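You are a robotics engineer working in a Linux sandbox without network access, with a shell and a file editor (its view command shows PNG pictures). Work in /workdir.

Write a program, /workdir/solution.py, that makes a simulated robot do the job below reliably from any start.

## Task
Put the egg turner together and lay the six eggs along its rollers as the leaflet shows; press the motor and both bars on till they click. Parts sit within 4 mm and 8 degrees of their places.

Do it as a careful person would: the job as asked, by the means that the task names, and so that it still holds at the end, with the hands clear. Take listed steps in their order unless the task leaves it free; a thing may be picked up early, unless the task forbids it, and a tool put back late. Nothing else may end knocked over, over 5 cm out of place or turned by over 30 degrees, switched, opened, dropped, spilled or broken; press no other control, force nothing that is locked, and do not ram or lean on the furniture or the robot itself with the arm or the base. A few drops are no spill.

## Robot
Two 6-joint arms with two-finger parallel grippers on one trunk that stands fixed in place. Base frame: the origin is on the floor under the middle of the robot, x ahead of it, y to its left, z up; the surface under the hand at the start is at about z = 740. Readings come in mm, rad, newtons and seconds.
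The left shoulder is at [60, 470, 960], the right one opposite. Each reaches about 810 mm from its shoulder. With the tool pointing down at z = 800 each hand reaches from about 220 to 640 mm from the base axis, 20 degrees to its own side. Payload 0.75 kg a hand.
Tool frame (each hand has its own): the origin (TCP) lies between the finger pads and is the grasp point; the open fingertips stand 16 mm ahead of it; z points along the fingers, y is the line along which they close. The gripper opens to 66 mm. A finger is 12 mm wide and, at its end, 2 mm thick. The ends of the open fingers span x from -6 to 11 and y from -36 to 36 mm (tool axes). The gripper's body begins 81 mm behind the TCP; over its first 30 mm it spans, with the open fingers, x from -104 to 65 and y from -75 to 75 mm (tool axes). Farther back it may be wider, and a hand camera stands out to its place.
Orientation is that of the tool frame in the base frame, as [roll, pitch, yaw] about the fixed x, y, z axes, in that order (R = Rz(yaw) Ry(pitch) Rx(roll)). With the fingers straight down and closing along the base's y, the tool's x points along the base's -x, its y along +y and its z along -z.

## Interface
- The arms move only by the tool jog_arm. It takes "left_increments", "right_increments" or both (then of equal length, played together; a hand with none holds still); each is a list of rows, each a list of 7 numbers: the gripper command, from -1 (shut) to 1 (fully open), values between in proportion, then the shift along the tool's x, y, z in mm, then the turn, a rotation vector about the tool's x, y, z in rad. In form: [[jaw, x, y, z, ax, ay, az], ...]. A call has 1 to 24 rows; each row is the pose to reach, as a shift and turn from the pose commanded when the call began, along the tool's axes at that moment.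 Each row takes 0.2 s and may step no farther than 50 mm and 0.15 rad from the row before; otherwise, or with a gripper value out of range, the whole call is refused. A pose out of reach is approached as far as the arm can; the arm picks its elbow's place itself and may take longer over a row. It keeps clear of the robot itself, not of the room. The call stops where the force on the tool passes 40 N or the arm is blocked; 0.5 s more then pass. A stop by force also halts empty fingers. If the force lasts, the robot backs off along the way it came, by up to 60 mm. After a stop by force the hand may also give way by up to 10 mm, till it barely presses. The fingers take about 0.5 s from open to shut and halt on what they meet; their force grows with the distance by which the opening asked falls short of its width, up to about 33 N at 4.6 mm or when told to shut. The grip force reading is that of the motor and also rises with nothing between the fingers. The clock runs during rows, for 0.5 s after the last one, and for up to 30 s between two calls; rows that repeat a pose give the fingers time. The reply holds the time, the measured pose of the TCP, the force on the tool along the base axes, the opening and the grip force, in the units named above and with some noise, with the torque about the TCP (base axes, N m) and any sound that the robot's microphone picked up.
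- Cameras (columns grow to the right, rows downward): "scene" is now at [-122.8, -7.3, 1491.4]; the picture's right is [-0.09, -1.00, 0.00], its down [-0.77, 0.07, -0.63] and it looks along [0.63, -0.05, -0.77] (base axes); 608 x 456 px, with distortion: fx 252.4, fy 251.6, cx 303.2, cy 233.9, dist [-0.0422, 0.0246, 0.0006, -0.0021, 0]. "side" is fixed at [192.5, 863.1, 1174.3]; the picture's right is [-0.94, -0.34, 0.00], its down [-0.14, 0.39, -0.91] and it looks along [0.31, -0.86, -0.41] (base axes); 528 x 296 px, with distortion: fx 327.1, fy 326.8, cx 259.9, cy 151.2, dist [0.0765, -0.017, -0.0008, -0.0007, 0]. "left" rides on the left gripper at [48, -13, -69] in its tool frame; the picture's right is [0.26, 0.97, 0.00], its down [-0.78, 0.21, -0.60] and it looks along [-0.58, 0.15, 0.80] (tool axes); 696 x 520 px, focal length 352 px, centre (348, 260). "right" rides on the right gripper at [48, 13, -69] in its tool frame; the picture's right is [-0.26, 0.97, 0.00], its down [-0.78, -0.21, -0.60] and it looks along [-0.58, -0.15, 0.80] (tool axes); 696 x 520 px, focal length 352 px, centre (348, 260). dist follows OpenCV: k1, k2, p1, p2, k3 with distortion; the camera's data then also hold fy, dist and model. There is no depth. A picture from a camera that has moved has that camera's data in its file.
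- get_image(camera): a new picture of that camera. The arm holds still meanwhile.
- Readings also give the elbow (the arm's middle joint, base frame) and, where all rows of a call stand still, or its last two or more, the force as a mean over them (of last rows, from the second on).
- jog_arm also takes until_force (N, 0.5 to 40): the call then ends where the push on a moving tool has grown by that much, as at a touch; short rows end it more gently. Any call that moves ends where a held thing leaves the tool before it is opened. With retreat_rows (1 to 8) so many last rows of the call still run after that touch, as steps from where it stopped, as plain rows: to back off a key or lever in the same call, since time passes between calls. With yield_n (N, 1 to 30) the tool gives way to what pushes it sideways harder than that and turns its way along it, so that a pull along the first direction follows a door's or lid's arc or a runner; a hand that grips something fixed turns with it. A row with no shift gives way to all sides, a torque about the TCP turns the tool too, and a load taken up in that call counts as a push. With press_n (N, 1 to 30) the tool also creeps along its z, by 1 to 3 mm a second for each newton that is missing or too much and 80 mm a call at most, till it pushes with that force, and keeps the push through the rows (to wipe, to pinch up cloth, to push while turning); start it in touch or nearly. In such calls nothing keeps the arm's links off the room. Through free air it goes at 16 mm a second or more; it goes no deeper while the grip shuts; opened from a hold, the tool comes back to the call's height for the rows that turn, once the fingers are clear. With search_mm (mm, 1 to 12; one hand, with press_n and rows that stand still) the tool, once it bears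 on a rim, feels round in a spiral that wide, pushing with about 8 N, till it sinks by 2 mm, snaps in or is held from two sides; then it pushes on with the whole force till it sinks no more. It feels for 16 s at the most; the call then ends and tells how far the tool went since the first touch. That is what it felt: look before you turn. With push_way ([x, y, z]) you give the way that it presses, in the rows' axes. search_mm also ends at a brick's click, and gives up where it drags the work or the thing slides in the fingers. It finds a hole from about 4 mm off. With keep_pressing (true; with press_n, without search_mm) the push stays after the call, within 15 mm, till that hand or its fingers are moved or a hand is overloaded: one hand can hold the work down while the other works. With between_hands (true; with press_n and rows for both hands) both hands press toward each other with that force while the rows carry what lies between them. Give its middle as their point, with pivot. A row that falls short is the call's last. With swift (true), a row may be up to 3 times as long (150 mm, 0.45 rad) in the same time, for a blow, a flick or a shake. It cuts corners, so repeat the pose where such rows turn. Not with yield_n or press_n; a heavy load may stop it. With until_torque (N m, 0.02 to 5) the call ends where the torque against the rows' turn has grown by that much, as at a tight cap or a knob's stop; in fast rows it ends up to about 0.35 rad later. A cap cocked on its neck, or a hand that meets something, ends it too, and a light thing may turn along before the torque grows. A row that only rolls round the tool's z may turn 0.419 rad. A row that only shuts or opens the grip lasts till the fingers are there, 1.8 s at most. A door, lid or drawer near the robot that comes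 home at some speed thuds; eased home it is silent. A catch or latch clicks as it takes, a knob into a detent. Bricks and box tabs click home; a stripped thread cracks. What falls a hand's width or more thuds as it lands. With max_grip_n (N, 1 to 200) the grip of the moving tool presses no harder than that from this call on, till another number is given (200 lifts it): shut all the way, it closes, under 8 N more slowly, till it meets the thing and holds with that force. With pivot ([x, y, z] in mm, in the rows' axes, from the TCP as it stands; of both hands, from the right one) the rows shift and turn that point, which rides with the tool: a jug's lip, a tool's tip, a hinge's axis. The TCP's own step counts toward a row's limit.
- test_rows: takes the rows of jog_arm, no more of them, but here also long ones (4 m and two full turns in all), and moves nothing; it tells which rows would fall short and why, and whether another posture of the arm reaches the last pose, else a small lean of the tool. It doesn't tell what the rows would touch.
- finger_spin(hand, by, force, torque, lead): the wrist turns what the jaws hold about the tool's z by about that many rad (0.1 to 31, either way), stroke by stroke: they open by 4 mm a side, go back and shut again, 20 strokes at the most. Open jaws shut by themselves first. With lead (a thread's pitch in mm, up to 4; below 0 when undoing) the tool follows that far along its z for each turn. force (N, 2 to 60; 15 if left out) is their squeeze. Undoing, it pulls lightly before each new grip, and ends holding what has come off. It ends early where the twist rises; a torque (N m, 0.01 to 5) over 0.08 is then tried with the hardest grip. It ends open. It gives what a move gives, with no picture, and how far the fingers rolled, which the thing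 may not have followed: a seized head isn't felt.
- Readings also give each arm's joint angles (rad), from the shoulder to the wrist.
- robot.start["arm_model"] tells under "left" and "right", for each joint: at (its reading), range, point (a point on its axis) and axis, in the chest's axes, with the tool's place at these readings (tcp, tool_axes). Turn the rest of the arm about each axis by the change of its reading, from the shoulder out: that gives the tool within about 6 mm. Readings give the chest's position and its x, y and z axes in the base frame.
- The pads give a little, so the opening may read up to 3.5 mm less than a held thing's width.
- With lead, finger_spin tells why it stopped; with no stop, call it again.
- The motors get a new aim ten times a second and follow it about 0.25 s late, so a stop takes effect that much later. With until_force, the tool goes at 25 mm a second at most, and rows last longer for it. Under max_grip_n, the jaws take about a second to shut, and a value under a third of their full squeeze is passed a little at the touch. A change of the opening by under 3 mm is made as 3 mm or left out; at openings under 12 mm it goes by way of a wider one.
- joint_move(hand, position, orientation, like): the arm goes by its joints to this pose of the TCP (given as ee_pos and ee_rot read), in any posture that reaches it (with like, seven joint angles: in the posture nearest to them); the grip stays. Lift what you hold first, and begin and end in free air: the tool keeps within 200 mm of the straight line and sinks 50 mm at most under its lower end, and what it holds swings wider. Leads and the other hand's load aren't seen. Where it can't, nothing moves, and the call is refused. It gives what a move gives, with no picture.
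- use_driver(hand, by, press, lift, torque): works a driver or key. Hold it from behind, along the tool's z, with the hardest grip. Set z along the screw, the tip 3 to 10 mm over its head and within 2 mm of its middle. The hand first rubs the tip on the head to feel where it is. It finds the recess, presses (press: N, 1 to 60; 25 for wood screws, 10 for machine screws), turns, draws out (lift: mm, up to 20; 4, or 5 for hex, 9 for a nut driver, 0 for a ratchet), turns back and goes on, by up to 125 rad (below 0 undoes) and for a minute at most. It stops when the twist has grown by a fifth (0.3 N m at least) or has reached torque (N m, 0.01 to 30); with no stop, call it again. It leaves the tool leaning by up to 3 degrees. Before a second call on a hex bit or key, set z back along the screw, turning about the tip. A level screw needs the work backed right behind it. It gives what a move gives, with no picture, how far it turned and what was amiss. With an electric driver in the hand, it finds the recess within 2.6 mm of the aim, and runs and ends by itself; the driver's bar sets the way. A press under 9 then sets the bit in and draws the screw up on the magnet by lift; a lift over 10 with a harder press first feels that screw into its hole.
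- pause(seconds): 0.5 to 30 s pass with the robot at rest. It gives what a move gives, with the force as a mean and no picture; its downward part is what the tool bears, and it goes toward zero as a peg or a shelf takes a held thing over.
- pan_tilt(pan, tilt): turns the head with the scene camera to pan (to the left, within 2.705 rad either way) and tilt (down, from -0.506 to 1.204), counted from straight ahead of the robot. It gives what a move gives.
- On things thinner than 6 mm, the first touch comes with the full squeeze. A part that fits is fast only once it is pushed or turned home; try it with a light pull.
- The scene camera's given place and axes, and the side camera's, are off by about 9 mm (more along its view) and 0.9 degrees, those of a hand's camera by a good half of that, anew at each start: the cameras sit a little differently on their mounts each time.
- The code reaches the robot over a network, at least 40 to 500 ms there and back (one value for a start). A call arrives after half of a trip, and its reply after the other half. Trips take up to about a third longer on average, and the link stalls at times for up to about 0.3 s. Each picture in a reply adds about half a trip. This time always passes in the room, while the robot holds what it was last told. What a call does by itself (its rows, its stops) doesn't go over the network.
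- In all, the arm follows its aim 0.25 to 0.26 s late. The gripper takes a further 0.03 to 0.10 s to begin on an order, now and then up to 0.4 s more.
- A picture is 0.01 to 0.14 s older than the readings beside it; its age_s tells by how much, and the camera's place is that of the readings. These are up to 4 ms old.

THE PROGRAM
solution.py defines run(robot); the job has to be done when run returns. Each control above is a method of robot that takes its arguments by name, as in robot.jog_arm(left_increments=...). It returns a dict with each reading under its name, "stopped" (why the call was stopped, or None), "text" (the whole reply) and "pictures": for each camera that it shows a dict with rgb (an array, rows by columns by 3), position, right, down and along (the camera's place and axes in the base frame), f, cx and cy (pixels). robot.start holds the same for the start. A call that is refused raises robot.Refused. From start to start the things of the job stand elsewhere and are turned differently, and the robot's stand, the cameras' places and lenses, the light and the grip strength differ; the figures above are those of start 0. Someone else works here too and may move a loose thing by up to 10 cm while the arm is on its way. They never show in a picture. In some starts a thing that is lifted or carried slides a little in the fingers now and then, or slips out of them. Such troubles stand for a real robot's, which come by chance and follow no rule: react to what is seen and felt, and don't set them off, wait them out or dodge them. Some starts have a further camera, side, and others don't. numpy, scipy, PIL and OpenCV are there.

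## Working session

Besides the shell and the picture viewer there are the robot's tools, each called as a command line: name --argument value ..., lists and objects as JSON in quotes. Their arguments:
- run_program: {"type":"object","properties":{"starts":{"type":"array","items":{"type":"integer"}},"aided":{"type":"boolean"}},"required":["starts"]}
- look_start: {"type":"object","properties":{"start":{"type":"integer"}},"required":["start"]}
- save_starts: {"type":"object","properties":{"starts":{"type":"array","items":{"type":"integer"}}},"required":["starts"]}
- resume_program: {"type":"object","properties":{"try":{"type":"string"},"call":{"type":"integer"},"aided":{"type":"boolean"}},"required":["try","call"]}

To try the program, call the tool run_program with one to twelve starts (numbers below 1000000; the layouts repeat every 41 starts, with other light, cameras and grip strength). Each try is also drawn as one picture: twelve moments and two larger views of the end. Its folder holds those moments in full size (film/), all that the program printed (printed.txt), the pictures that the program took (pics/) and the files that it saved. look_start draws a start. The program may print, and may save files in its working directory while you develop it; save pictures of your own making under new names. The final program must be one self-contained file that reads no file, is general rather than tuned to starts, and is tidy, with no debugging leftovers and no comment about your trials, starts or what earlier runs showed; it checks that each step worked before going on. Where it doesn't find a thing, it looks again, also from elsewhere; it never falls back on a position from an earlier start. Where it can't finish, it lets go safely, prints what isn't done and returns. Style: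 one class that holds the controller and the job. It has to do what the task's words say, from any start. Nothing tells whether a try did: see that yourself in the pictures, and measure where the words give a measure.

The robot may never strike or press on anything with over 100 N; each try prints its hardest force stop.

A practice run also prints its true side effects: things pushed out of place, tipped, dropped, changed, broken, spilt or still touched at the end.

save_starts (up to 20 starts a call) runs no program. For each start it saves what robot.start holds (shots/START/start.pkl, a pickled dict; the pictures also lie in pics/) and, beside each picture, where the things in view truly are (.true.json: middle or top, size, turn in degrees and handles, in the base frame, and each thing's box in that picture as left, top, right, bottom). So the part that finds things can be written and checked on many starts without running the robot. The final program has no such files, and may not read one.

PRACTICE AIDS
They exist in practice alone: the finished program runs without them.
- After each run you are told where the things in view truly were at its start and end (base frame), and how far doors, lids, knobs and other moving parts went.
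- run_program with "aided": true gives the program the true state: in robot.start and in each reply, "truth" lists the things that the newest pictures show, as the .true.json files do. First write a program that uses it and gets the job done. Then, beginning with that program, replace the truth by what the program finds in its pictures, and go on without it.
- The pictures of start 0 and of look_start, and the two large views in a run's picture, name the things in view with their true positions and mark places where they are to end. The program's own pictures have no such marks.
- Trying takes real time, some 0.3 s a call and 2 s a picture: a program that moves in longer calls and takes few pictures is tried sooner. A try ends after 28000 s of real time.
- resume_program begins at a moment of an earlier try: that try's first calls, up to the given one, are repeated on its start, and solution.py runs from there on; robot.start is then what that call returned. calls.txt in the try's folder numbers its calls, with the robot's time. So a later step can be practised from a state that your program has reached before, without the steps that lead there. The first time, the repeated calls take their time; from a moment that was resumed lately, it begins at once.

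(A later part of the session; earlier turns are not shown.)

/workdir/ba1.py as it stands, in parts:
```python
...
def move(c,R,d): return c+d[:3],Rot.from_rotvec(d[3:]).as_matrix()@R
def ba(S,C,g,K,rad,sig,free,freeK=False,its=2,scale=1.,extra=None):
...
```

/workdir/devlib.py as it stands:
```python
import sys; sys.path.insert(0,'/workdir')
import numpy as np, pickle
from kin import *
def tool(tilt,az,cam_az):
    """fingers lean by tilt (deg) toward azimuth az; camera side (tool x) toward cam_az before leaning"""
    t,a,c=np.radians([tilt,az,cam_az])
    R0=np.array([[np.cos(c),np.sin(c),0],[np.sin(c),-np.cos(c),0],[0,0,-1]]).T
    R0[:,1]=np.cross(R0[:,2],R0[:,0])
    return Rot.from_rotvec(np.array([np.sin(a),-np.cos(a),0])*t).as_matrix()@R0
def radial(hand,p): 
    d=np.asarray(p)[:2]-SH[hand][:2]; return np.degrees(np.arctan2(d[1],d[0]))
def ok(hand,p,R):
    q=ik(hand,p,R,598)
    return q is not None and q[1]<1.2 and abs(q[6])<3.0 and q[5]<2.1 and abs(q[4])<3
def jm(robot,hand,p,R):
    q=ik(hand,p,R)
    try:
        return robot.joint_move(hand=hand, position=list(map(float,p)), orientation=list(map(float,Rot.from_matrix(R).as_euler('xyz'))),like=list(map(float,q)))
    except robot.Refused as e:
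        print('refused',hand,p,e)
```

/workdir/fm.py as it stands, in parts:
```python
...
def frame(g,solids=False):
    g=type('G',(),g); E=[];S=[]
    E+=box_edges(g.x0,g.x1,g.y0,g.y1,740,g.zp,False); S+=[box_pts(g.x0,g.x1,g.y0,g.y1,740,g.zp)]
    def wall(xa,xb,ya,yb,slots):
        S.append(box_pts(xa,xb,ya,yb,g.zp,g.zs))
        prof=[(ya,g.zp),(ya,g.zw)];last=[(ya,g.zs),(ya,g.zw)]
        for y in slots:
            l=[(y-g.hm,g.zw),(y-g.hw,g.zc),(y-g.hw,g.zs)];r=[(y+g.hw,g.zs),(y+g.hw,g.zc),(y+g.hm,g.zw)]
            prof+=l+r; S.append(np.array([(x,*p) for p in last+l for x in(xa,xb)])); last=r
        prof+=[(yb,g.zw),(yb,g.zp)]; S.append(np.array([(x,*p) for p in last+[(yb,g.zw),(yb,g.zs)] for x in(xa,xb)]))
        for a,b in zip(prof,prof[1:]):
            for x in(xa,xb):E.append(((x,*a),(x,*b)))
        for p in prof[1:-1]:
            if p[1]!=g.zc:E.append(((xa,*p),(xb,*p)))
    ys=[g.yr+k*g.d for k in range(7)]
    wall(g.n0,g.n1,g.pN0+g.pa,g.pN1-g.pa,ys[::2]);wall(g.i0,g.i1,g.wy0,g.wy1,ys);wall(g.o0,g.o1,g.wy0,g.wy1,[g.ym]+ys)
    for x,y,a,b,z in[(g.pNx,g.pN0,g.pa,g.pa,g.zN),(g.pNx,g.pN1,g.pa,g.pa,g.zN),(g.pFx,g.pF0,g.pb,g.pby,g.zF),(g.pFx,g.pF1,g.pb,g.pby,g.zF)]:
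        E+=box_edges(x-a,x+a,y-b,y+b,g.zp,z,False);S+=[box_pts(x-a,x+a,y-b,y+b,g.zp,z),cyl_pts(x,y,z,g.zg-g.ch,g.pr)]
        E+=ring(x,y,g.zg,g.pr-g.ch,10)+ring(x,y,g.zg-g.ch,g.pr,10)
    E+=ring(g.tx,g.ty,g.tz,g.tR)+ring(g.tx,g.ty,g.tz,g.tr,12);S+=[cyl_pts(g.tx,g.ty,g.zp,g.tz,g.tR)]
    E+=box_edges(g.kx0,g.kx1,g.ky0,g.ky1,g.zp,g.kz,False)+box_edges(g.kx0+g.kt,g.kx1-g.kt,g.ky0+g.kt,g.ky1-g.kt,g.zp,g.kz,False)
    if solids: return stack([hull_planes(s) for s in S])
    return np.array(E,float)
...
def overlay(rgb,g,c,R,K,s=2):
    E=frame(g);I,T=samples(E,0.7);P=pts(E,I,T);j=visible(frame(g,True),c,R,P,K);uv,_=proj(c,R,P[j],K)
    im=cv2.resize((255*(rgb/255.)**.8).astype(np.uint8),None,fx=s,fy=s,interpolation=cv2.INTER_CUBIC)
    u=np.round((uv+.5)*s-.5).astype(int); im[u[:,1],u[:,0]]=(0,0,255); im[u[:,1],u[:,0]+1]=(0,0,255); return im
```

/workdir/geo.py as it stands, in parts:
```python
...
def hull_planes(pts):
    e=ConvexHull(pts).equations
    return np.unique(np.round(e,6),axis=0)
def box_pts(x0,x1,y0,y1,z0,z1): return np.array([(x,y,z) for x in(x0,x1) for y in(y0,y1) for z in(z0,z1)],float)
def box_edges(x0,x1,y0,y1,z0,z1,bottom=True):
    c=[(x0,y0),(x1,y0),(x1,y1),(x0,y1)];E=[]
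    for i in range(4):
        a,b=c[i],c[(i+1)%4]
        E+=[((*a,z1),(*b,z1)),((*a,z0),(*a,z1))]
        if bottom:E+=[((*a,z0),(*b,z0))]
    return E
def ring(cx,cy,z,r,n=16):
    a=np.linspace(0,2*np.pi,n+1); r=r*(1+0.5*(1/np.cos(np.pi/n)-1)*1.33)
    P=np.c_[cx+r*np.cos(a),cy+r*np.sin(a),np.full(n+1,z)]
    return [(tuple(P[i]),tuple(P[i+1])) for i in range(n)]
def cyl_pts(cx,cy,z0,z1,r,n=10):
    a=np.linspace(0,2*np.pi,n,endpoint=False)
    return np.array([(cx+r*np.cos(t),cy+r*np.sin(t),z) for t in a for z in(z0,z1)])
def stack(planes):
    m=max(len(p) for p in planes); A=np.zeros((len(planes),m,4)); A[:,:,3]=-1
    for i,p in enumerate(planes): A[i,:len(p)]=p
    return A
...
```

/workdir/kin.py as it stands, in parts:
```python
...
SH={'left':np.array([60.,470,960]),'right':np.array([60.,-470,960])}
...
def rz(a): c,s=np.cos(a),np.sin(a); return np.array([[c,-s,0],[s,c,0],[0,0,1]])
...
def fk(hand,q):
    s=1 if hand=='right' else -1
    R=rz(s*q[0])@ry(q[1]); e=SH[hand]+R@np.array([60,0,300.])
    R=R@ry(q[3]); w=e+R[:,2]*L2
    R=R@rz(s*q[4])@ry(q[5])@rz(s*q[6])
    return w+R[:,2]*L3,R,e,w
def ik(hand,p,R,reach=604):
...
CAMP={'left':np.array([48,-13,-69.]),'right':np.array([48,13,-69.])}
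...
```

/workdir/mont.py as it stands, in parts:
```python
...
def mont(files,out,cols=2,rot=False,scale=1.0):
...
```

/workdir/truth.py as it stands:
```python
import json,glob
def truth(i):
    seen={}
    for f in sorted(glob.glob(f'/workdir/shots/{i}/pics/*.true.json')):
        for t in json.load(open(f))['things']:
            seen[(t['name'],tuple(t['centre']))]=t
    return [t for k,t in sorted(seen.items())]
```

View /workdir/v/a.png

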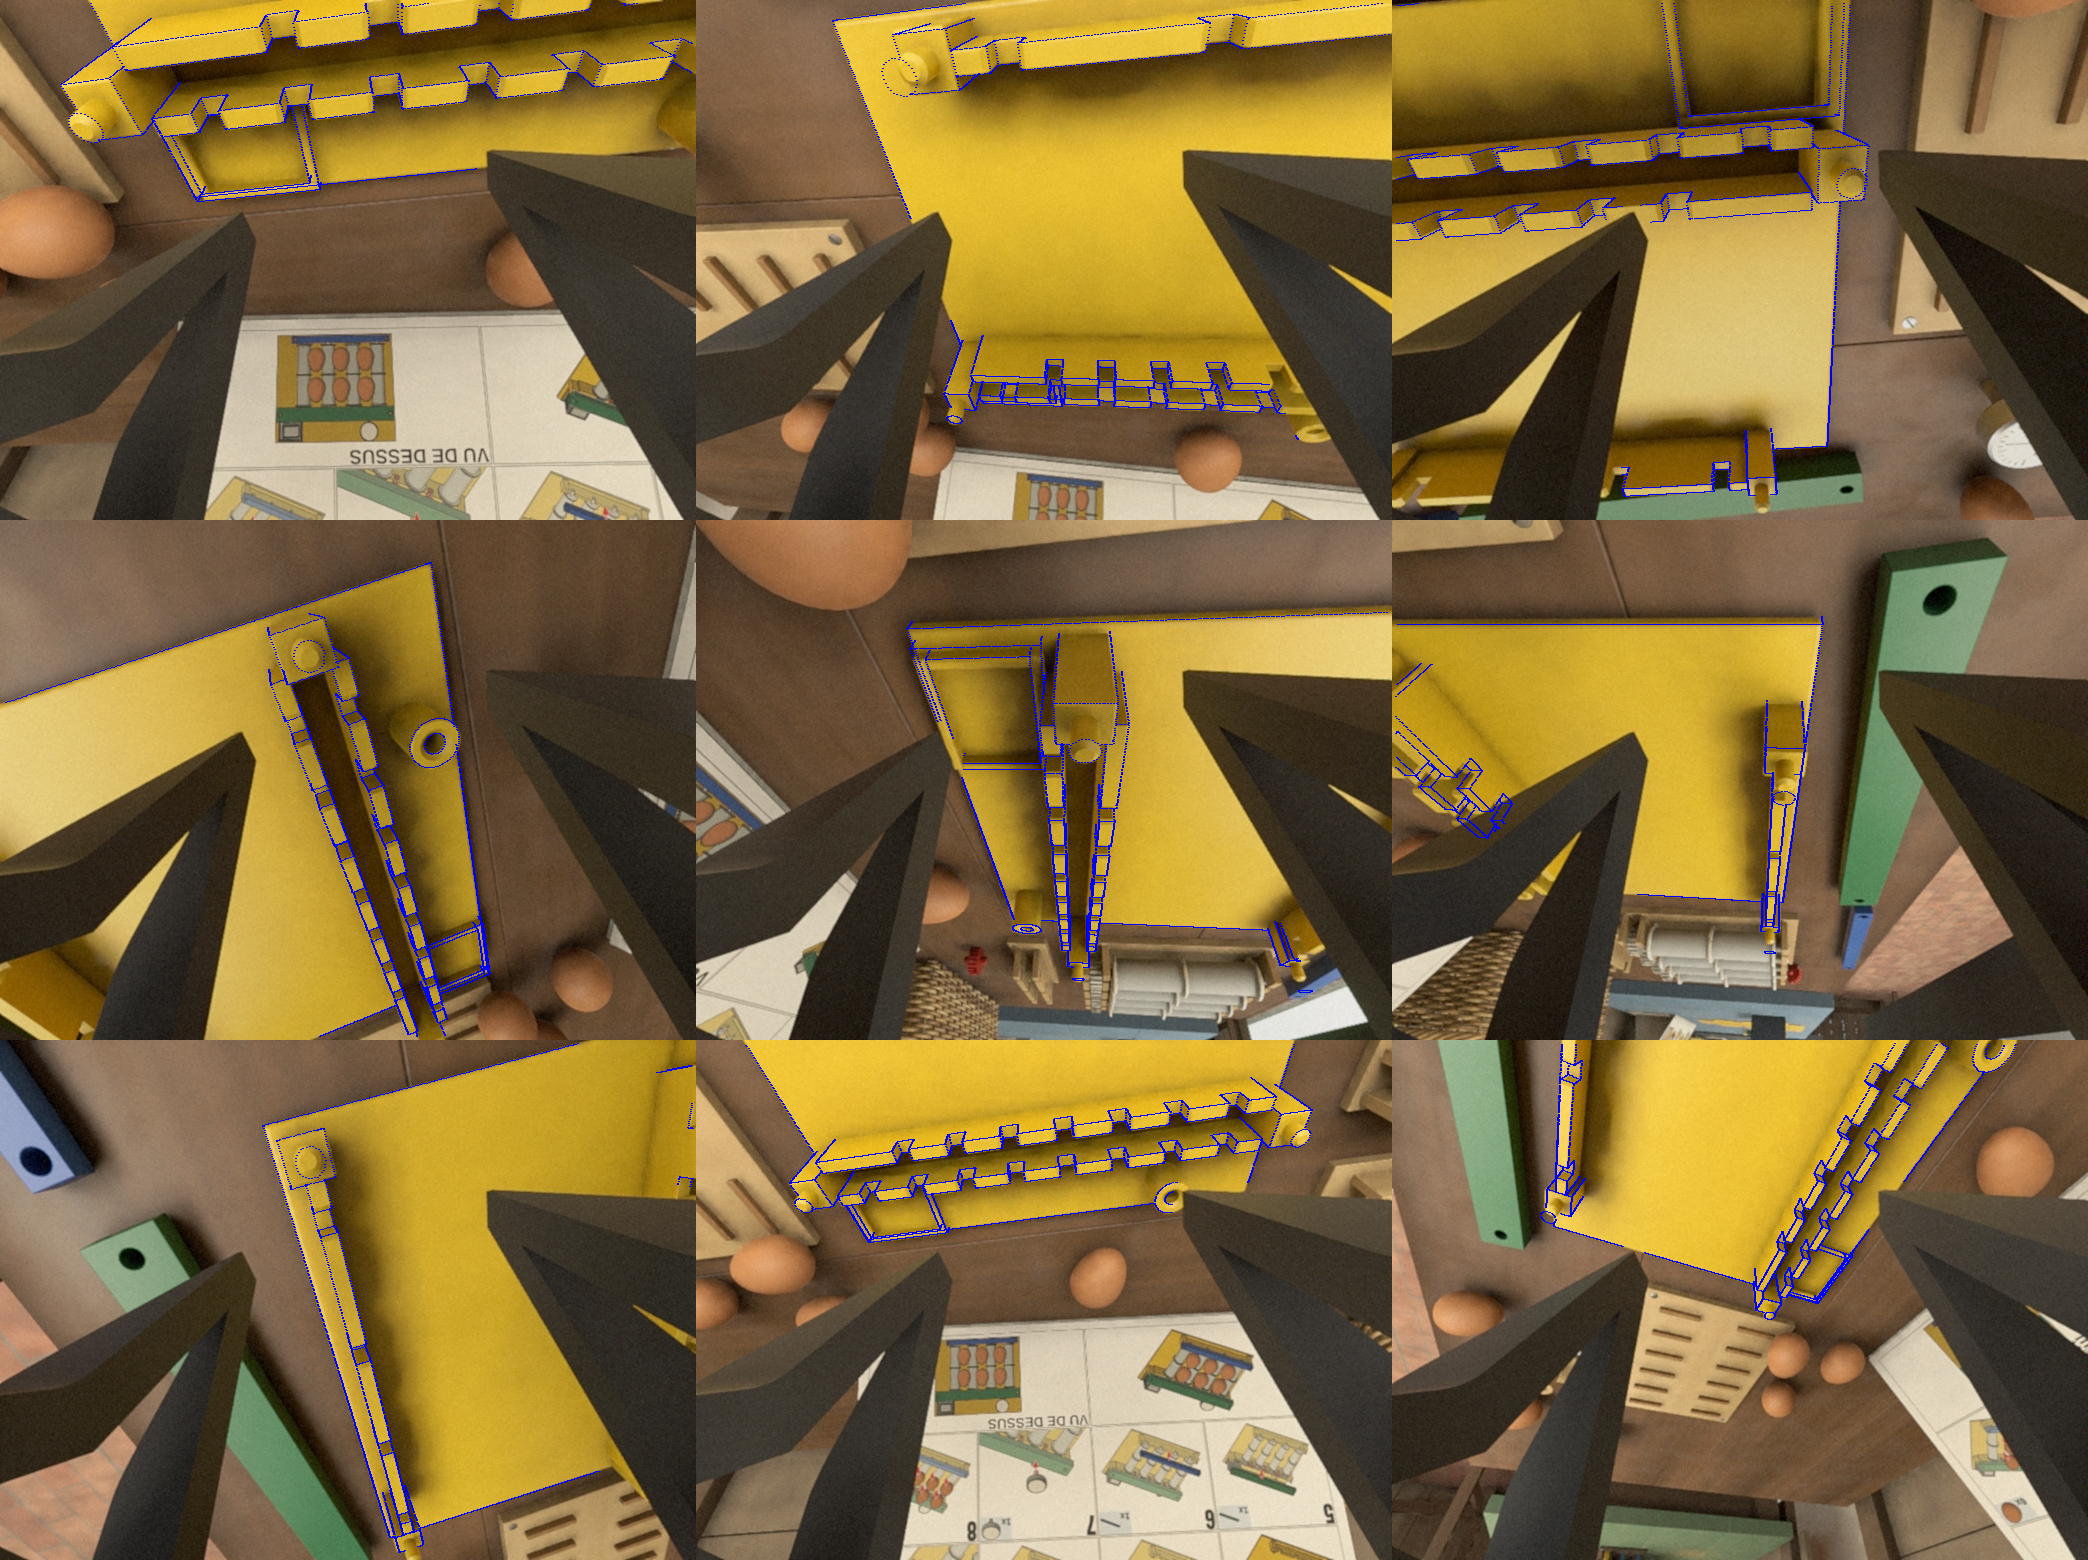

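```bash
cd /workdir; python3 - <<'EOF'
import re
s=open('fm.py').read()
s=s.replace("l=[(y-g.hm,g.zw),(y-g.hw,g.zc),(y-g.hw,g.zs)];r=[(y+g.hw,g.zs),(y+g.hw,g.zc),(y+g.hm,g.zw)]","l=[(y-g.hw,g.zw),(y-g.hw,g.zs)];r=[(y+g.hw,g.zs),(y+g.hw,g.zw)]")
s=s.replace("if p[1]!=g.zc:E.append","E.append")
s=s.replace("cyl_pts(x,y,z,g.zg-g.ch,g.pr)","cyl_pts(x,y,z,z+g.pl-g.ch,g.pr)").replace("ring(x,y,g.zg,g.pr-g.ch,10)+ring(x,y,g.zg-g.ch,g.pr,10)","ring(x,y,z+g.pl,g.pr-g.ch,10)+ring(x,y,z+g.pl-g.ch,g.pr,10)")
open('fm.py','w').write(s)
EOF
cat > ba3.py <<'EOF'
from ba1 import *
from kin import *
from scipy.optimize import least_squares
S=pickle.load(open('s1.pkl','rb'));C,g,K=pickle.load(open('ba2.pkl','rb'))
for k in('zc','hm','zg'):g.pop(k)
g.update(pl=11.,ch=1.2,hw=4.3)
free=[k for k in g if k not in('pF0','pF1','pFx','zp')]
C.pop(9)
for rad,sig,sc in [(5,3,1.5)]*2+[(3,2,1)]*2: C,g,K,st=ba(S,C,g,K,rad,sig,free,scale=sc)
CR={'right':np.array([[-0.2552,0.9669,0],[-0.7758,-0.2046,-0.5969],[-0.5771,-0.1528,0.8022]]).T}
def model(x,i):
    q=np.array(S[i]['read']['right_joint angles']);q[[0,1,3,4,5,6]]+=x[:6]
    p,R,_,_=fk('right',q);c=p+R@(np.array([48.3,13.2,-69.9])+x[6:9]);R=R@Rot.from_rotvec(x[9:12]).as_matrix()@CR['right']
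    return c+x[12:15],R
def err(x,i):
    c,R=model(x,i);return np.r_[C[i][0]-c,np.degrees(Rot.from_matrix(C[i][1]@R.T).as_rotvec())]
def fit():
    return least_squares(lambda x:np.r_[np.concatenate([err(x,i)*[.3,.3,.3,1,1,1] for i in C]),x[6:9]/4,x[9:12]/.01,x[12:15]/5],np.zeros(15),loss='soft_l1').x
x=fit()
for i in range(len(S)):
    if i in C: continue
    best=None
    rng=np.random.default_rng(0)
    for t in range(8):
        c={i:move(*model(x,i),rng.normal(size=6)*[3,3,3,.015,.015,.015]*(t>0))}
        for rad,sig,sc in [(20,12,8)]*2+[(10,6,3)]*2+[(5,3,1.5)]*2+[(3,2,1)]: c,_,_,st=ba(S,c,g,K,rad,sig,[],scale=sc,its=2)
        sc=st[i][0]*st[i][1]
        if best is None or sc>best[0]:best=(sc,c[i],st[i])
        if st[i][1]>.85:break
    print(i,t,best[2])
    if best[2][1]>.7:C[i]=best[1]
for rad,sig,sc in [(3,2,1)]*3: C,g,K,st=ba(S,C,g,K,rad,sig,free,scale=sc)
print({k:round(float(v),1) for k,v in g.items()})
_,g2,K2,_=ba(S,C,g,K,3,2,free,True);print(K2)
pickle.dump((C,g,K),open('ba3.pkl','wb'))
x=fit();print(np.round(np.degrees(x[:6]),2),np.round(x[6:9],1),np.round(np.degrees(x[9:12]),2),np.round(x[12:],1))
for i in sorted(C):print(i,np.round(err(x,i),1),st[i],S[i]['read']['right_joint angles'])
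EOF
time python3 ba3.py
```

```text
0 0 (711, 0.88)
2 7 (1113, 0.81)
4 7 (789, 0.82)
5 0 (681, 0.9)
6 7 (419, 0.82)
8 7 (625, 0.81)
9 7 (504, 0.81)
10 7 (375, 0.84)
11 7 (645, 0.84)
12 7 (802, 0.82)
13 7 (860, 0.82)
15 7 (571, 0.82)
16 7 (244, 0.78)
17 7 (280, 0.79)
18 7 (353, 0.7)
19 7 (272, 0.85)
20 7 (296, 0.69)
21 7 (381, 0.85)
22 7 (354, 0.69)
26 7 (249, 0.7)
27 7 (513, 0.76)
28 7 (541, 0.67)
29 7 (421, 0.64)
31 7 (611, 0.75)
32 7 (316, 0.66)
34 7 (582, 0.8)
35 7 (297, 0.63)
37 7 (288, 0.82)
38 0 (176, 0.86)
40 7 (613, 0.72)
41 7 (408, 0.68)
{'x0': 358.4, 'x1': 590.6, 'y0': -283.7, 'y1': -17.5, 'zp': 746.0, 'n0': 367.5, 'n1': 373.7, 'i0': 519.8, 'i1': 526.0, 'o0': 540.0, 'o1': 546.2, 'zw': 774.7, 'zs': 762.8, 'hw': 4.5, 'yr': -221.0, 'd': 28.2, 'ym': -249.3, 'wy0': -266.4, 'wy1': -35.0, 'pNx': 369.8, 'pN0': -242.4, 'pN1': -30.8, 'pa': 7.4, 'zN': 774.9, 'pFx': 533.0, 'pF0': -273.7, 'pF1': -27.7, 'pb': 8.1, 'pby': 7.0, 'zF': 782.9, 'pr': 4.0, 'ch': 1.6, 'tx': 570.1, 'ty': -76.1, 'tR': 10.2, 'tr': 4.3, 'tz': 772.7, 'kx0': 546.5, 'kx1': 588.9, 'ky0': -280.0, 'ky1': -222.8, 'kt': 3.9, 'kz': 752.1, 'pl': 11.6}
[ 3.51922149e+02  3.52904126e+02  3.47655460e+02  2.58444493e+02
 -7.33432732e-04]
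[ 2.62  0.91 -1.27 -7.27  0.01 -2.65] [-2.4 -6.9  1.7] [0.06 0.54 0.05] [4.  2.1 3. ]
0 [ 0.3 -0.   0.3  0.2 -0.1 -0.2] (710, 0.89) [0.684, 0.564, 0.0, 1.206, 0.002, 1.391, 0.681]
1 [ 2.8 -0.5  0.  -0.   0.2 -0.3] (984, 0.85) [0.686, 0.567, 0.0, 1.199, 0.003, 1.391, 1.731]
2 [-0.5 -0.6 -0.7  0.2  0.2 -0.4] (1110, 0.84) [0.686, 0.567, 0.0, 1.199, 0.002, 1.395, -0.36]
3 [ 0.4 -0.1 -0.1  0.1 -0.2 -0.4] (1008, 0.89) [0.63, 0.613, 0.0, 1.223, 0.002, 1.147, 0.625]
4 [ 2.6 -1.7  0.3  0.   0.  -0.4] (785, 0.84) [0.63, 0.613, 0.0, 1.227, 0.0, 1.14, 1.672]
5 [-0.8 -1.3 -0.6  0.1 -0.  -0.5] (682, 0.9) [0.63, 0.614, 0.0, 1.229, -0.003, 1.143, -0.415]
6 [-0.3 -1.4  0.2  0.   0.1 -0.5] (419, 0.81) [0.407, 0.665, 0.0, 1.375, 0.0, 0.939, 0.403]
7 [ 0.5 -0.8  0.1  0.1 -0.1 -0.4] (590, 0.82) [0.494, 0.745, 0.0, 1.239, -0.002, 1.002, 0.494]
8 [ 1.7 -1.2 -0.2  0.1 -0.2 -0.5] (621, 0.8) [0.576, 0.85, 0.0, 1.04, 0.002, 1.094, 0.574]
9 [ 1.3 -1.4 -1.2 -0.1 -0.1 -0.6] (498, 0.83) [0.653, 0.848, 0.0, 1.168, -0.002, 0.745, 0.653]
10 [ 2.3 -1.2 -0.8  0.2 -0.1 -0.4] (374, 0.86) [0.719, 0.951, 0.0, 0.899, 0.0, 0.878, 0.717]
11 [ 3.   0.1 -0.8  0.2  0.3 -0.4] (650, 0.86) [0.901, 0.881, 0.0, 1.037, 0.002, 1.271, 0.897]
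12 [ 1.6 -1.3 -1.4  0.1  0.3 -0.5] (803, 0.83) [0.838, 0.724, 0.0, 1.326, 0.002, 1.14, 0.834]
13 [ 0.4 -0.6 -0.5  0.1  0.1 -0.5] (856, 0.83) [0.757, 0.6, 0.0, 1.55, 0.002, 1.04, 0.756]
14 [-0.4 -0.9 -0.2  0.1  0.1 -0.4] (797, 0.82) [0.663, 0.499, 0.0, 1.726, 0.002, 0.962, 0.663]
15 [-0.9 -1.6  0.2  0.2  0.2 -0.5] (564, 0.84) [0.557, 0.414, 0.0, 1.868, 0.0, 0.901, 0.555]
16 [ 1.2 -6.1 -0.3  0.   1.1 -0.7] (238, 0.86) [0.625, 0.307, 0.0, 2.042, -0.003, 0.827, -2.513]
17 [-24.1  -5.2   7.1   0.6  -8.6  -0.8] (276, 0.8) [0.74, 0.363, 0.0, 1.909, -0.003, 0.883, -2.405]
19 [-22.2  -0.5   9.3   0.2  -8.6  -0.6] (280, 0.83) [0.911, 0.585, 0.0, 1.522, -0.003, 1.051, -2.234]
21 [ 3.9 -6.1 -2.   0.4  0.5 -0.5] (381, 0.87) [0.752, 0.853, 0.0, 1.087, 0.003, 0.792, -2.391]
23 [ 3.3 -4.8 -0.7 -0.1  0.4 -0.5] (912, 0.84) [0.611, 0.764, 0.0, 1.22, -0.002, 1.009, -2.532]
24 [ 2.4 -4.4  0.1 -0.2  0.3 -0.5] (802, 0.8) [0.525, 0.695, 0.0, 1.393, -0.003, 0.929, -2.616]
25 [ 1.8  5.8  0.9 -0.4  0.1  1. ] (757, 0.81) [0.429, 0.616, 0.0, 1.529, 0.002, 0.866, -2.712]
27 [-2.   4.  -1.3 -0.2  0.4  0.8] (518, 0.82) [0.724, 0.548, 0.0, 1.805, -0.908, 0.503, 1.477]
30 [ 2.   9.7  0.3  0.1 -0.1  2. ] (1047, 0.74) [0.251, 0.642, 0.0, 1.541, 0.38, 0.838, -1.553]
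31 [-0.7 10.7  0.4  0.  -0.1  2. ] (613, 0.75) [0.44, 0.707, 0.0, 1.361, 0.318, 0.866, -1.311]
33 [-0.8  1.3  3.6 -0.8 -0.5  1.8] (658, 0.74) [0.372, 0.25, 0.0, 2.211, 0.527, 0.543, -1.634]
34 [-2.   2.2 -0.1 -0.2  0.2  1.8] (584, 0.83) [0.627, 0.337, 0.0, 2.03, 0.387, 0.534, -1.255]
36 [-6.   3.5 -0.1 -0.1  0.5  2. ] (554, 0.85) [0.894, 0.567, 0.0, 1.6, 0.002, 0.731, 2.632]
37 [-2.9  4.3 -0.5 -0.   0.7  1.9] (294, 0.83) [0.757, 0.527, 0.0, 1.695, -0.002, 0.953, 2.503]
38 [ 0.5  4.9 -0.2 -0.3  0.7  1.7] (175, 0.83) [0.585, 0.38, 0.0, 1.946, 0.0, 0.852, 2.332]
39 [-5.1 12.5  1.  -0.   0.2  2.2] (1018, 0.8) [0.691, 0.97, 0.0, 0.84, 0.002, 1.089, 2.44]
40 [-2.8  7.7 -0.   0.4 -0.5  2.1] (617, 0.75) [0.56, 0.972, 0.0, 0.885, -0.002, 1.333, 2.307]
real	0m33.361s
user	0m35.449s
sys	0m0.359s
```

```bash
cd /workdir
python3 - <<'EOF'
import pickle,numpy as np
from kin import *
np.set_printoptions(linewidth=200,suppress=True)
S=pickle.load(open('s1.pkl','rb'))
last=None
for i,s in enumerate(S[:32]):
    h=s['hand'];qc=ik(h,*s['cmd']);q=np.array(s['read'][h+'_joint angles'])
    p,R,e,w=fk(h,q)
    print(i,np.round((q-qc)[[0,1,3,4,5,6]]*1000).astype(int),np.sign(np.round(qc-last,2))[[0,1,3,4,5,6]].astype(int) if last is not None else '',np.round(np.array(s['read'][h+'_ee_pos'])-s['cmd'][0],1),s['read'][h+'_mean force'],round(np.hypot(*(w-SH[h])[:2])))
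    last=qc
EOF
```

```text
0 [-3  8 12  2 -1 -6]  [-2.  -3.1 -6.7] [-5.84, -4.85, -1.14] 505
1 [-1 11  5  3 -1 -3] [0 0 0 0 0 1] [-1.5 -1.1 -6.7] [-2.71, -2.04, -0.09] 506
2 [-1 11  5  2  3  0] [ 0  0  0  0  0 -1] [-1.9 -1.6 -7.2] [0.29, 0.48, 0.97] 506
3 [ 1 11 -4  2  9 -4] [-1  1  1  0 -1  1] [-1.8  0.  -4.2] [0.14, 0.03, 1.77] 511
4 [ 1 11  0  0  2 -4] [0 0 0 0 0 1] [-1.2 -0.4 -5.9] [1.6, 1.09, 1.76] 511
5 [ 1 12  2 -3  5  3] [ 0  0  0  0  0 -1] [-1.8 -1.8 -7.1] [-1.17, -0.63, 0.97] 511
6 [ 2 10 -6  0  8 -2] [-1  1  1  0 -1  1] [-1.8  0.4 -4.1] [1.11, 0.72, 1.85] 500
7 [-2 10  7 -2  2 -2] [ 1  1 -1  0  1  1] [-3.2 -2.9 -7.8] [-7.12, -3.9, 0.66] 522
8 [-3  8 13  2 -4 -5] [ 1  1 -1  0  1  1] [-2.9 -3.9 -8. ] [-7.59, -5.43, 0.32] 550
9 [ 0 53 -6 -2  9  0] [ 1 -1  1  0 -1  1] [ -6.1  -5.1 -31.4] [7.73, 5.3, -2.2] 535
10 [-1 11  7  0  5 -3] [ 1  1 -1  0  1  1] [ -2.8  -3.7 -10.5] [-8.05, -7.02, 0.71] 567
11 [-1 52 -6  2  1 -5] [ 1 -1  1  0  1  1] [ -3.5  -5.  -26.9] [5.95, 7.24, -2.43] 552
12 [ 4 49 -6  2  6  0] [-1 -1  1  0 -1 -1] [ -5.8  -3.8 -23.3] [4.99, 6.03, -2.01] 510
13 [ 2 45 -3  2  7  1] [-1 -1  1  0 -1 -1] [ -5.7  -3.5 -19.6] [5.21, 5.03, -2.16] 470
14 [ 1 43 -4  2  6  1] [-1 -1  1  0 -1 -1] [ -5.1  -2.8 -17.2] [4.86, 4.04, -2.15] 434
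15 [ 4 40 -4  0  6  2] [-1 -1  1  0 -1 -1] [ -4.8  -1.6 -14.6] [4.77, 3.13, -1.91] 403
16 [-2 38 -5 -3  2  2] [ 1 -1  1  0 -1 -1] [ -2.6  -3.  -12.2] [3.82, 2.41, -2.59] 362
17 [ 0  6  7 -3  0 -4] [ 1  1 -1  0  1  1] [-2.7 -3.4 -3.8] [-3.63, -3.33, 0.48] 392
18 [-1  7  7 -3  1 -4] [ 1  1 -1  0  1  1] [-2.3 -3.7 -4.5] [-3.67, -4.41, 0.66] 431
19 [-2  9  7 -3  1 -5] [ 1  1 -1  0  1  1] [-1.7 -4.1 -5.7] [-3.73, -5.12, 0.38] 474
20 [-1  9  8 -2  1 -5] [ 1  1 -1  0  1  1] [-1.1 -4.5 -6.9] [-4.19, -6.53, 0.52] 518
21 [ 0 10  5  3 11 -1] [-1  1 -1  0 -1 -1] [ -4.5  -3.2 -10.2] [-5.99, -5.41, 1.09] 545
22 [ 2 50  0  2  2  1] [-1 -1  1  0 -1 -1] [ -7.1  -4.2 -29.4] [5.86, 5.06, -2.32] 511
23 [ 3 18 10 -2 -2  2] [-1  1 -1  0  1 -1] [ -5.2  -2.  -12.8] [-5.4, -3.46, -0.14] 526
24 [ 2 47 -1 -3  4  3] [-1 -1  1  0 -1 -1] [ -6.5  -2.7 -24.3] [6.98, 4.26, -2.04] 499
25 [ 1 44 -5  2  5  1] [-1 -1  1  0 -1 -1] [ -5.7  -1.3 -20.6] [6.0, 3.09, -1.87] 474
26 [ -1  41  -5  12   8 -12] [ 1 -1  1 -1 -1  1] [ -4.3  -4.6 -18.2] [3.22, 2.38, -3.28] 381
27 [-2  8  8  7  2 -2] [ 1  1 -1  1  1 -1] [-3.  -3.9 -6.3] [-4.08, -3.76, 1.22] 420
28 [-1  9  7  6  1 -3] [ 1  1 -1  1  1 -1] [-3.1 -3.9 -7.6] [-4.02, -4.83, 1.07] 470
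29 [-2 11  5  5  4 -1] [ 1  1 -1  1  1 -1] [-2.4 -4.2 -9.1] [-4.29, -6.32, 1.43] 525
30 [  3  45  -1 -10  -1   8] [-1 -1  1  1  1 -1] [ -6.9  -1.1 -22.7] [7.08, 2.03, -2.16] 473
31 [-2  8  9 -4  2  0] [ 1  1 -1 -1  1  1] [-3.9 -3.  -7.2] [-6.43, -2.8, 0.47] 504
```

```bash
cd /workdir; cat > ba4.py <<'EOF'
import ba1, fm
from ba1 import *
from kin import *
from scipy.optimize import least_squares
S=pickle.load(open('s1.pkl','rb'));C,g,K=pickle.load(open('ba3.pkl','rb'))
f0=fm.frame
def frame(g,solids=False):
    o=f0(g,solids)
    R=rz(g['ga']/100);t=np.array([g['gx'],g['gy'],0])
    if solids:
        return stack(list(o)+[hull_planes(box_pts(-g['gw'],g['gw'],-g['gl'],g['gl'],g['z0'],g['gz'])@R.T+t)])
    E=box_edges(-g['gw'],g['gw'],-g['gl'],g['gl'],g['z0'],g['gz'],False)+ring(0,g['gh'],g['gz'],g['gr'],10)+ring(0,-g['gh'],g['gz'],g['gr'],10)
    return np.concatenate([o,np.array(E)@R.T+t])
ba1.frame=fm.frame=frame
g.update(gx=310,gy=-176,ga=7.,gw=15,gl=132,z0=740,gz=755,gh=123,gr=4.3)
C={i:C[i] for i in C if i<=24 and i not in(16,17,19)}
B=['gx','gy','ga']
for rad,sig,sc in [(20,12,8)]*3+[(10,6,3)]*2: _,g,K,st=ba(S,C,g,K,rad,sig,B,scale=sc)
free=[k for k in g if k not in('pF0','pF1','pFx','zp','z0')]
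for rad,sig,sc in [(5,3,1.5)]*3+[(3,2,1)]*3: C,g,K,st=ba(S,C,g,K,rad,sig,free,scale=sc)
print({k:round(float(v),1) for k,v in g.items()})
mont([overlay(S[i]['pic']['rgb'],g,*C[i],K,1.0) for i in (1,23)],'v/a.png',2)
CR={'right':np.array([[-0.2552,0.9669,0],[-0.7758,-0.2046,-0.5969],[-0.5771,-0.1528,0.8022]]).T}
def model(x,i):
    q=np.array(S[i]['read']['right_joint angles']);q[[0,1,3,4,5,6]]+=x[:6]
    p,R,_,_=fk('right',q);c=p+R@(np.array([48.3,13.2,-69.9])+x[6:9]);R=R@Rot.from_rotvec(x[9:12]).as_matrix()@CR['right']
    o=np.array([470,-150,746]);Y=rz(x[16])
    return Y@(c+x[12:15]-o)*(1+x[15])+o,Y@R
def err(x,i):
    c,R=model(x,i);return np.r_[C[i][0]-c,np.degrees(Rot.from_matrix(C[i][1]@R.T).as_rotvec())]
x=least_squares(lambda x:np.r_[np.concatenate([err(x,i)*[2,2,2,5,5,5] for i in C]),x[6:9]/4,x[9:12]/.01,x[12:15]/[20,20,1],x[16]/.02],np.zeros(17),loss='soft_l1').x
print(np.round(np.degrees(x[:6]),2),np.round(x[6:9],1),np.round(np.degrees(x[9:12]),2),np.round(x[12:],3))
for i in sorted(C):print(i,np.round(err(x,i),1))
EOF
time python3 ba4.py
```

```text
{'x0': 358.5, 'x1': 590.5, 'y0': -283.7, 'y1': -17.6, 'zp': 746.0, 'n0': 367.6, 'n1': 373.8, 'i0': 519.7, 'i1': 526.0, 'o0': 540.0, 'o1': 546.2, 'zw': 774.8, 'zs': 762.9, 'hw': 4.5, 'yr': -220.9, 'd': 28.1, 'ym': -249.2, 'wy0': -266.3, 'wy1': -35.0, 'pNx': 369.9, 'pN0': -242.3, 'pN1': -30.8, 'pa': 7.3, 'zN': 775.0, 'pFx': 533.0, 'pF0': -273.7, 'pF1': -27.7, 'pb': 8.0, 'pby': 7.0, 'zF': 783.0, 'pr': 4.0, 'ch': 1.6, 'tx': 570.1, 'ty': -76.2, 'tR': 10.2, 'tr': 4.3, 'tz': 772.8, 'kx0': 546.6, 'kx1': 588.6, 'ky0': -279.6, 'ky1': -222.7, 'kt': 3.9, 'kz': 752.6, 'pl': 11.6, 'gx': 315.0, 'gy': -176.7, 'ga': 7.6, 'gw': 15.1, 'gl': 133.0, 'z0': 740.0, 'gz': 753.5, 'gh': 123.2, 'gr': 3.7}
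[ 2.13  0.48 -0.32 -7.08 -0.39 -2.72] [-2.  -5.3 -1. ] [0.07 0.38 0.05] [5.825e+00 4.269e+00 7.600e-02 5.000e-03 0.000e+00]
0 [-0.9  0.4  0.5  0.  -0.1  0.1]
1 [-0.3  0.2  0.1  0.   0.1  0.1]
2 [-0.9  1.5 -0.6 -0.1 -0.  -0. ]
3 [-0.6  0.8  0.2 -0.  -0.3  0. ]
4 [-0.3 -0.5  0.2  0.1 -0.1  0.1]
5 [-0.4  1.2  0.1 -0.1 -0.1 -0.1]
6 [ 0.1 -0.1  0.7 -0.1  0.1 -0. ]
7 [ 0.   0.4  0.5 -0.  -0.1  0. ]
8 [ 0.3 -0.2  0.2  0.  -0.3 -0.1]
9 [ 0.2  0.  -0.6 -0.2 -0.  -0.1]
10 [ 0.2 -0.2 -0.2  0.1 -0.1  0.1]
11 [ 0.5 -0.4 -0.5  0.1  0.2 -0. ]
12 [ 0.2 -1.2 -1.1  0.   0.2 -0.1]
13 [-0.2 -0.1 -0.2  0.   0.  -0. ]
14 [-0.1 -0.   0.1 -0.   0.1  0. ]
15 [ 0.2 -0.7  0.6  0.   0.1  0. ]
21 [ 0.3 -0.9 -1.3  0.2  0.1 -0.1]
23 [ 0.5  0.  -0.3 -0.1  0.  -0. ]
24 [ 0.3  0.6  0.6 -0.2 -0.2  0. ]
real	0m6.854s
user	0m8.495s
sys	0m0.219s
```

```bash
cd /workdir
cat >> devlib.py <<'EOF'
class Dev:
    def __init__(s,robot):
        s.r=robot;s.cmd={};s.grip={'left':1.,'right':1.};s.log=[];s.shots=[];s.last=robot.start
        for h in('left','right'):
            p=np.array(robot.start[h+'_ee_pos'])+[0,0,15];R=Rot.from_euler('xyz',robot.start[h+'_ee_rot']).as_matrix()
            s.last=jm(robot,h,p,R);s.cmd[h]=(p,R)
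    def goto(s,h,p,R,grip=None,step=40,hold=1,tag='',**kw):
        p=np.array(p,float);p0,R0=s.cmd[h]
        if grip is not None:s.grip[h]=grip
        rv=Rot.from_matrix(R0.T@R).as_rotvec()
        n=int(max(1,np.ceil(np.linalg.norm(p-p0)/step),np.ceil(np.linalg.norm(rv)/.14)))
        P=[(p0+(p-p0)*k/n,R0@Rot.from_rotvec(rv*k/n).as_matrix()) for k in range(1,n+1)];P+=[P[-1]]*hold
        return s.play(h,P,tag,**kw)
    def gotoq(s,h,q,hold=1,tag=''):
        q0=ik(h,*s.cmd[h]);n=int(max(1,np.ceil(np.abs(q-q0)@[12,12,0,10,7,7,7])))
        P=[fk(h,q0+(q-q0)*k/n)[:2] for k in range(1,n+1)];P+=[P[-1]]*hold
        return s.play(h,P,tag)
    def play(s,h,P,tag='',**kw):
        for k in range(0,len(P),24):
            p0,R0=s.cmd[h]
            rows=[[s.grip[h],*(R0.T@(a-p0)),*Rot.from_matrix(R0.T@B).as_rotvec()] for a,B in P[k:k+24]]
            s.last=r=s.r.jog_arm(**{h+'_increments':np.round(rows,5).tolist()},**kw);s.cmd[h]=P[k:k+24][-1]
            s.log.append(dict(hand=h,tag=tag,cmd=s.cmd[h],read={a:b for a,b in r.items() if a!='pictures'}))
            if r['stopped']:print('STOP',tag,r['stopped'])
        return r
    def shot(s,h,tag=''):
        g=s.r.get_image(camera=h)
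        s.shots.append(dict(tag=tag,hand=h,cmd=s.cmd.get(h),read={a:b for a,b in s.last.items() if a!='pictures'},pic=g['pictures'][h],truth=g.get('truth')))
    def save(s): pickle.dump((s.shots,s.log),open('survey.pkl','wb'))
EOF
cat > solution.py <<'EOF'
import sys; sys.path.insert(0,'/workdir')
from devlib import *
def run(robot):
    d=Dev(robot);rng=np.random.default_rng(1)
    y0=[t['centre'][1] for t in robot.start['truth'] if t['name']=='wide gear bar'][0]; y0=round(y0/50)*50
    park={'left':[300,380,1020],'right':[300,-380,1020]}
    for h in park:d.gotoq(h,ik(h,park[h],tool(0,0,180)))
    d.shot('scene')
    for h,sg in(('right',-1),('left',1)):
        n=0
        while n<26:
            p=np.array([rng.uniform(280,640),sg*rng.uniform(-80,400),rng.uniform(850,1020)])
            tgt=np.array([475+rng.normal()*30,y0+rng.normal()*30,760]);v=tgt-p
            ca=np.degrees(np.arctan2(-v[1],-v[0]))+rng.normal()*15
            R=tool(rng.uniform(0,40),radial(h,p)+rng.normal()*50,ca)
            if not ok(h,p,R):continue
            q=ik(h,p,R)
            if abs(q[4])>1.3 or q[5]<.35 or (p[0]>560 and p[2]<900):continue
            c=p+R@CAMP[h];u=R.T@(tgt-c);u/=np.linalg.norm(u)
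            if u@np.array([-.38,-sg*-.1,.92])<.93:continue
            if n==0 and p[2]<980:continue
            up=ik(h,*d.cmd[h]);mid=(up+q)/2;pm,Rm=fk(h,mid)[:2]
            if pm[2]<870:continue
            d.gotoq(h,q,hold=2,tag='big');d.shot(h,'cal');n+=1
        p=np.array([450,y0+sg*120,870]);q=ik(h,p,tool(15,radial(h,p),180+sg*-50))
        d.goto(h,d.cmd[h][0]+[0,0,30],d.cmd[h][1]);d.gotoq(h,q,tag='big')
        for k in range(14):
            q=q+[.004,.008,0,.005,.004,.005,.004]*np.array(1 if k<7 else -1);d.gotoq(h,q,hold=1,tag='ramp');d.shot(h,'ramp')
        for k in range(10):
            q=q+[.004,.008,0,.005,.004,.005,.004]*np.array(-1 if k<4 else 1);d.gotoq(h,q,hold=1,tag='ramp')
        for g in(1,.6,.2,-.2,-.6,-1,1):
            d.goto(h,*d.cmd[h],grip=g,hold=0,tag='grip');d.shot(h,'grip')
        d.goto(h,d.cmd[h][0]+[0,0,80],d.cmd[h][1]);d.gotoq(h,ik(h,park[h],tool(0,0,180)))
    d.save()
EOF
```

```text
(no output)
```

run_program --starts '[0,4]' --aided true

```text
start 0: the program ran to its end; ended at 512 s after 262 calls; force stops 0; side effects: none; picture: runs/006_start0/film.png
truly, at the start (base frame, mm): egg roller middle [443.0, 347.0, 768.0], turned -90.0 degrees; egg roller middle [443.0, 299.0, 768.0], turned -90.0 degrees; egg roller middle [443.0, 251.0, 768.0], turned -90.0 degrees; egg roller middle [443.0, 203.0, 768.0], turned -90.0 degrees; idler gear middle [647.0, 330.0, 753.0], turned 36.0 degrees; idler gear middle [549.0, 427.0, 753.0], turned 37.0 degrees; idler gear middle [603.0, 415.0, 753.0], turned -67.0 degrees; dial thermometer middle [387.0, -300.0, 758.0], turned 163.0 degrees; pullet egg middle [469.0, -204.0, 768.0], turned -90.0 degrees; pullet egg middle [634.0, -286.0, 760.0], turned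 170.0 degrees; pullet egg middle [527.0, -336.0, 767.0], turned 108.0 degrees; pullet egg middle [689.0, -367.0, 760.0], turned 3.0 degrees; pullet egg middle [670.0, -171.0, 759.0], turned 152.0 degrees; pullet egg middle [533.0, -462.0, 760.0], turned -1.0 degrees; turner motor middle [337.0, -447.0, 761.0], turned 148.0 degrees; wide gear bar middle [306.0, 0.0, 747.0], turned -92.0 degrees
truly, at the end (base frame, mm): egg roller middle [443.0, 347.0, 768.0], turned -90.0 degrees; egg roller middle [443.0, 299.0, 768.0], turned -90.0 degrees; egg roller middle [443.0, 251.0, 768.0], turned -90.0 degrees; egg roller middle [443.0, 203.0, 768.0], turned -90.0 degrees; idler gear middle [647.0, 330.0, 753.0], turned 36.0 degrees; idler gear middle [549.0, 427.0, 753.0], turned 37.0 degrees; idler gear middle [603.0, 415.0, 753.0], turned -67.0 degrees; dial thermometer middle [387.0, -300.0, 758.0], turned 163.0 degrees; pullet egg middle [469.0, -204.0, 768.0], turned -90.0 degrees; pullet egg middle [634.0, -286.0, 760.0], turned 170.0 degrees; pullet egg middle [527.0, -336.0, 767.0], turned 108.0 degrees; pullet egg middle [689.0, -367.0, 760.0], turned 3.0 degrees; pullet egg middle [670.0, -171.0, 759.0], turned 152.0 degrees; pullet egg middle [533.0, -462.0, 760.0], turned -1.0 degrees; turner motor middle [337.0, -447.0, 761.0], turned 148.0 degrees; wide gear bar middle [306.0, 0.0, 747.0], turned -92.0 degrees

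start 4: the program ran to its end; ended at 605 s after 271 calls; force stops 0; side effects: none; picture: runs/006_start4/film.png
truly, at the start (base frame, mm): egg roller middle [444.0, 371.0, 758.0], turned 5.0 degrees; egg roller middle [443.0, 199.0, 768.0], turned -90.0 degrees; egg roller middle [443.0, 151.0, 768.0], turned -90.0 degrees; egg roller middle [443.0, 103.0, 768.0], turned -90.0 degrees; idler gear middle [624.0, -19.0, 753.0], turned 44.0 degrees; idler gear middle [583.0, 316.0, 753.0], turned -179.0 degrees; idler gear middle [647.0, 141.0, 753.0], turned 17.0 degrees; dial thermometer middle [293.0, -450.0, 758.0], turned 57.0 degrees; pullet egg middle [316.0, -357.0, 760.0], turned 28.0 degrees; pullet egg middle [637.0, -192.0, 760.0], turned 76.0 degrees; pullet egg middle [475.0, -550.0, 760.0], turned -81.0 degrees; pullet egg middle [769.0, -382.0, 760.0], turned -14.0 degrees; pullet egg middle [547.0, -370.0, 768.0], turned -90.0 degrees; pullet egg middle [635.0, -272.0, 760.0], turned 148.0 degrees; turner motor middle [410.0, -279.0, 762.0], turned 86.0 degrees; wide gear bar middle [288.0, -103.0, 747.0], turned -89.0 degrees
truly, at the end (base frame, mm): egg roller middle [444.0, 371.0, 758.0], turned 5.0 degrees; egg roller middle [443.0, 199.0, 768.0], turned -90.0 degrees; egg roller middle [443.0, 151.0, 768.0], turned -90.0 degrees; egg roller middle [443.0, 103.0, 768.0], turned -90.0 degrees; idler gear middle [624.0, -19.0, 753.0], turned 44.0 degrees; idler gear middle [583.0, 316.0, 753.0], turned -179.0 degrees; idler gear middle [647.0, 141.0, 753.0], turned 17.0 degrees; dial thermometer middle [293.0, -450.0, 758.0], turned 57.0 degrees; pullet egg middle [316.0, -357.0, 760.0], turned 28.0 degrees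; pullet egg middle [637.0, -192.0, 760.0], turned 76.0 degrees; pullet egg middle [475.0, -550.0, 760.0], turned -81.0 degrees; pullet egg middle [769.0, -382.0, 760.0], turned -14.0 degrees; pullet egg middle [547.0, -370.0, 768.0], turned -90.0 degrees; pullet egg middle [635.0, -272.0, 760.0], turned 148.0 degrees; turner motor middle [410.0, -279.0, 762.0], turned 86.0 degrees; wide gear bar middle [288.0, -103.0, 747.0], turned -89.0 degrees
```

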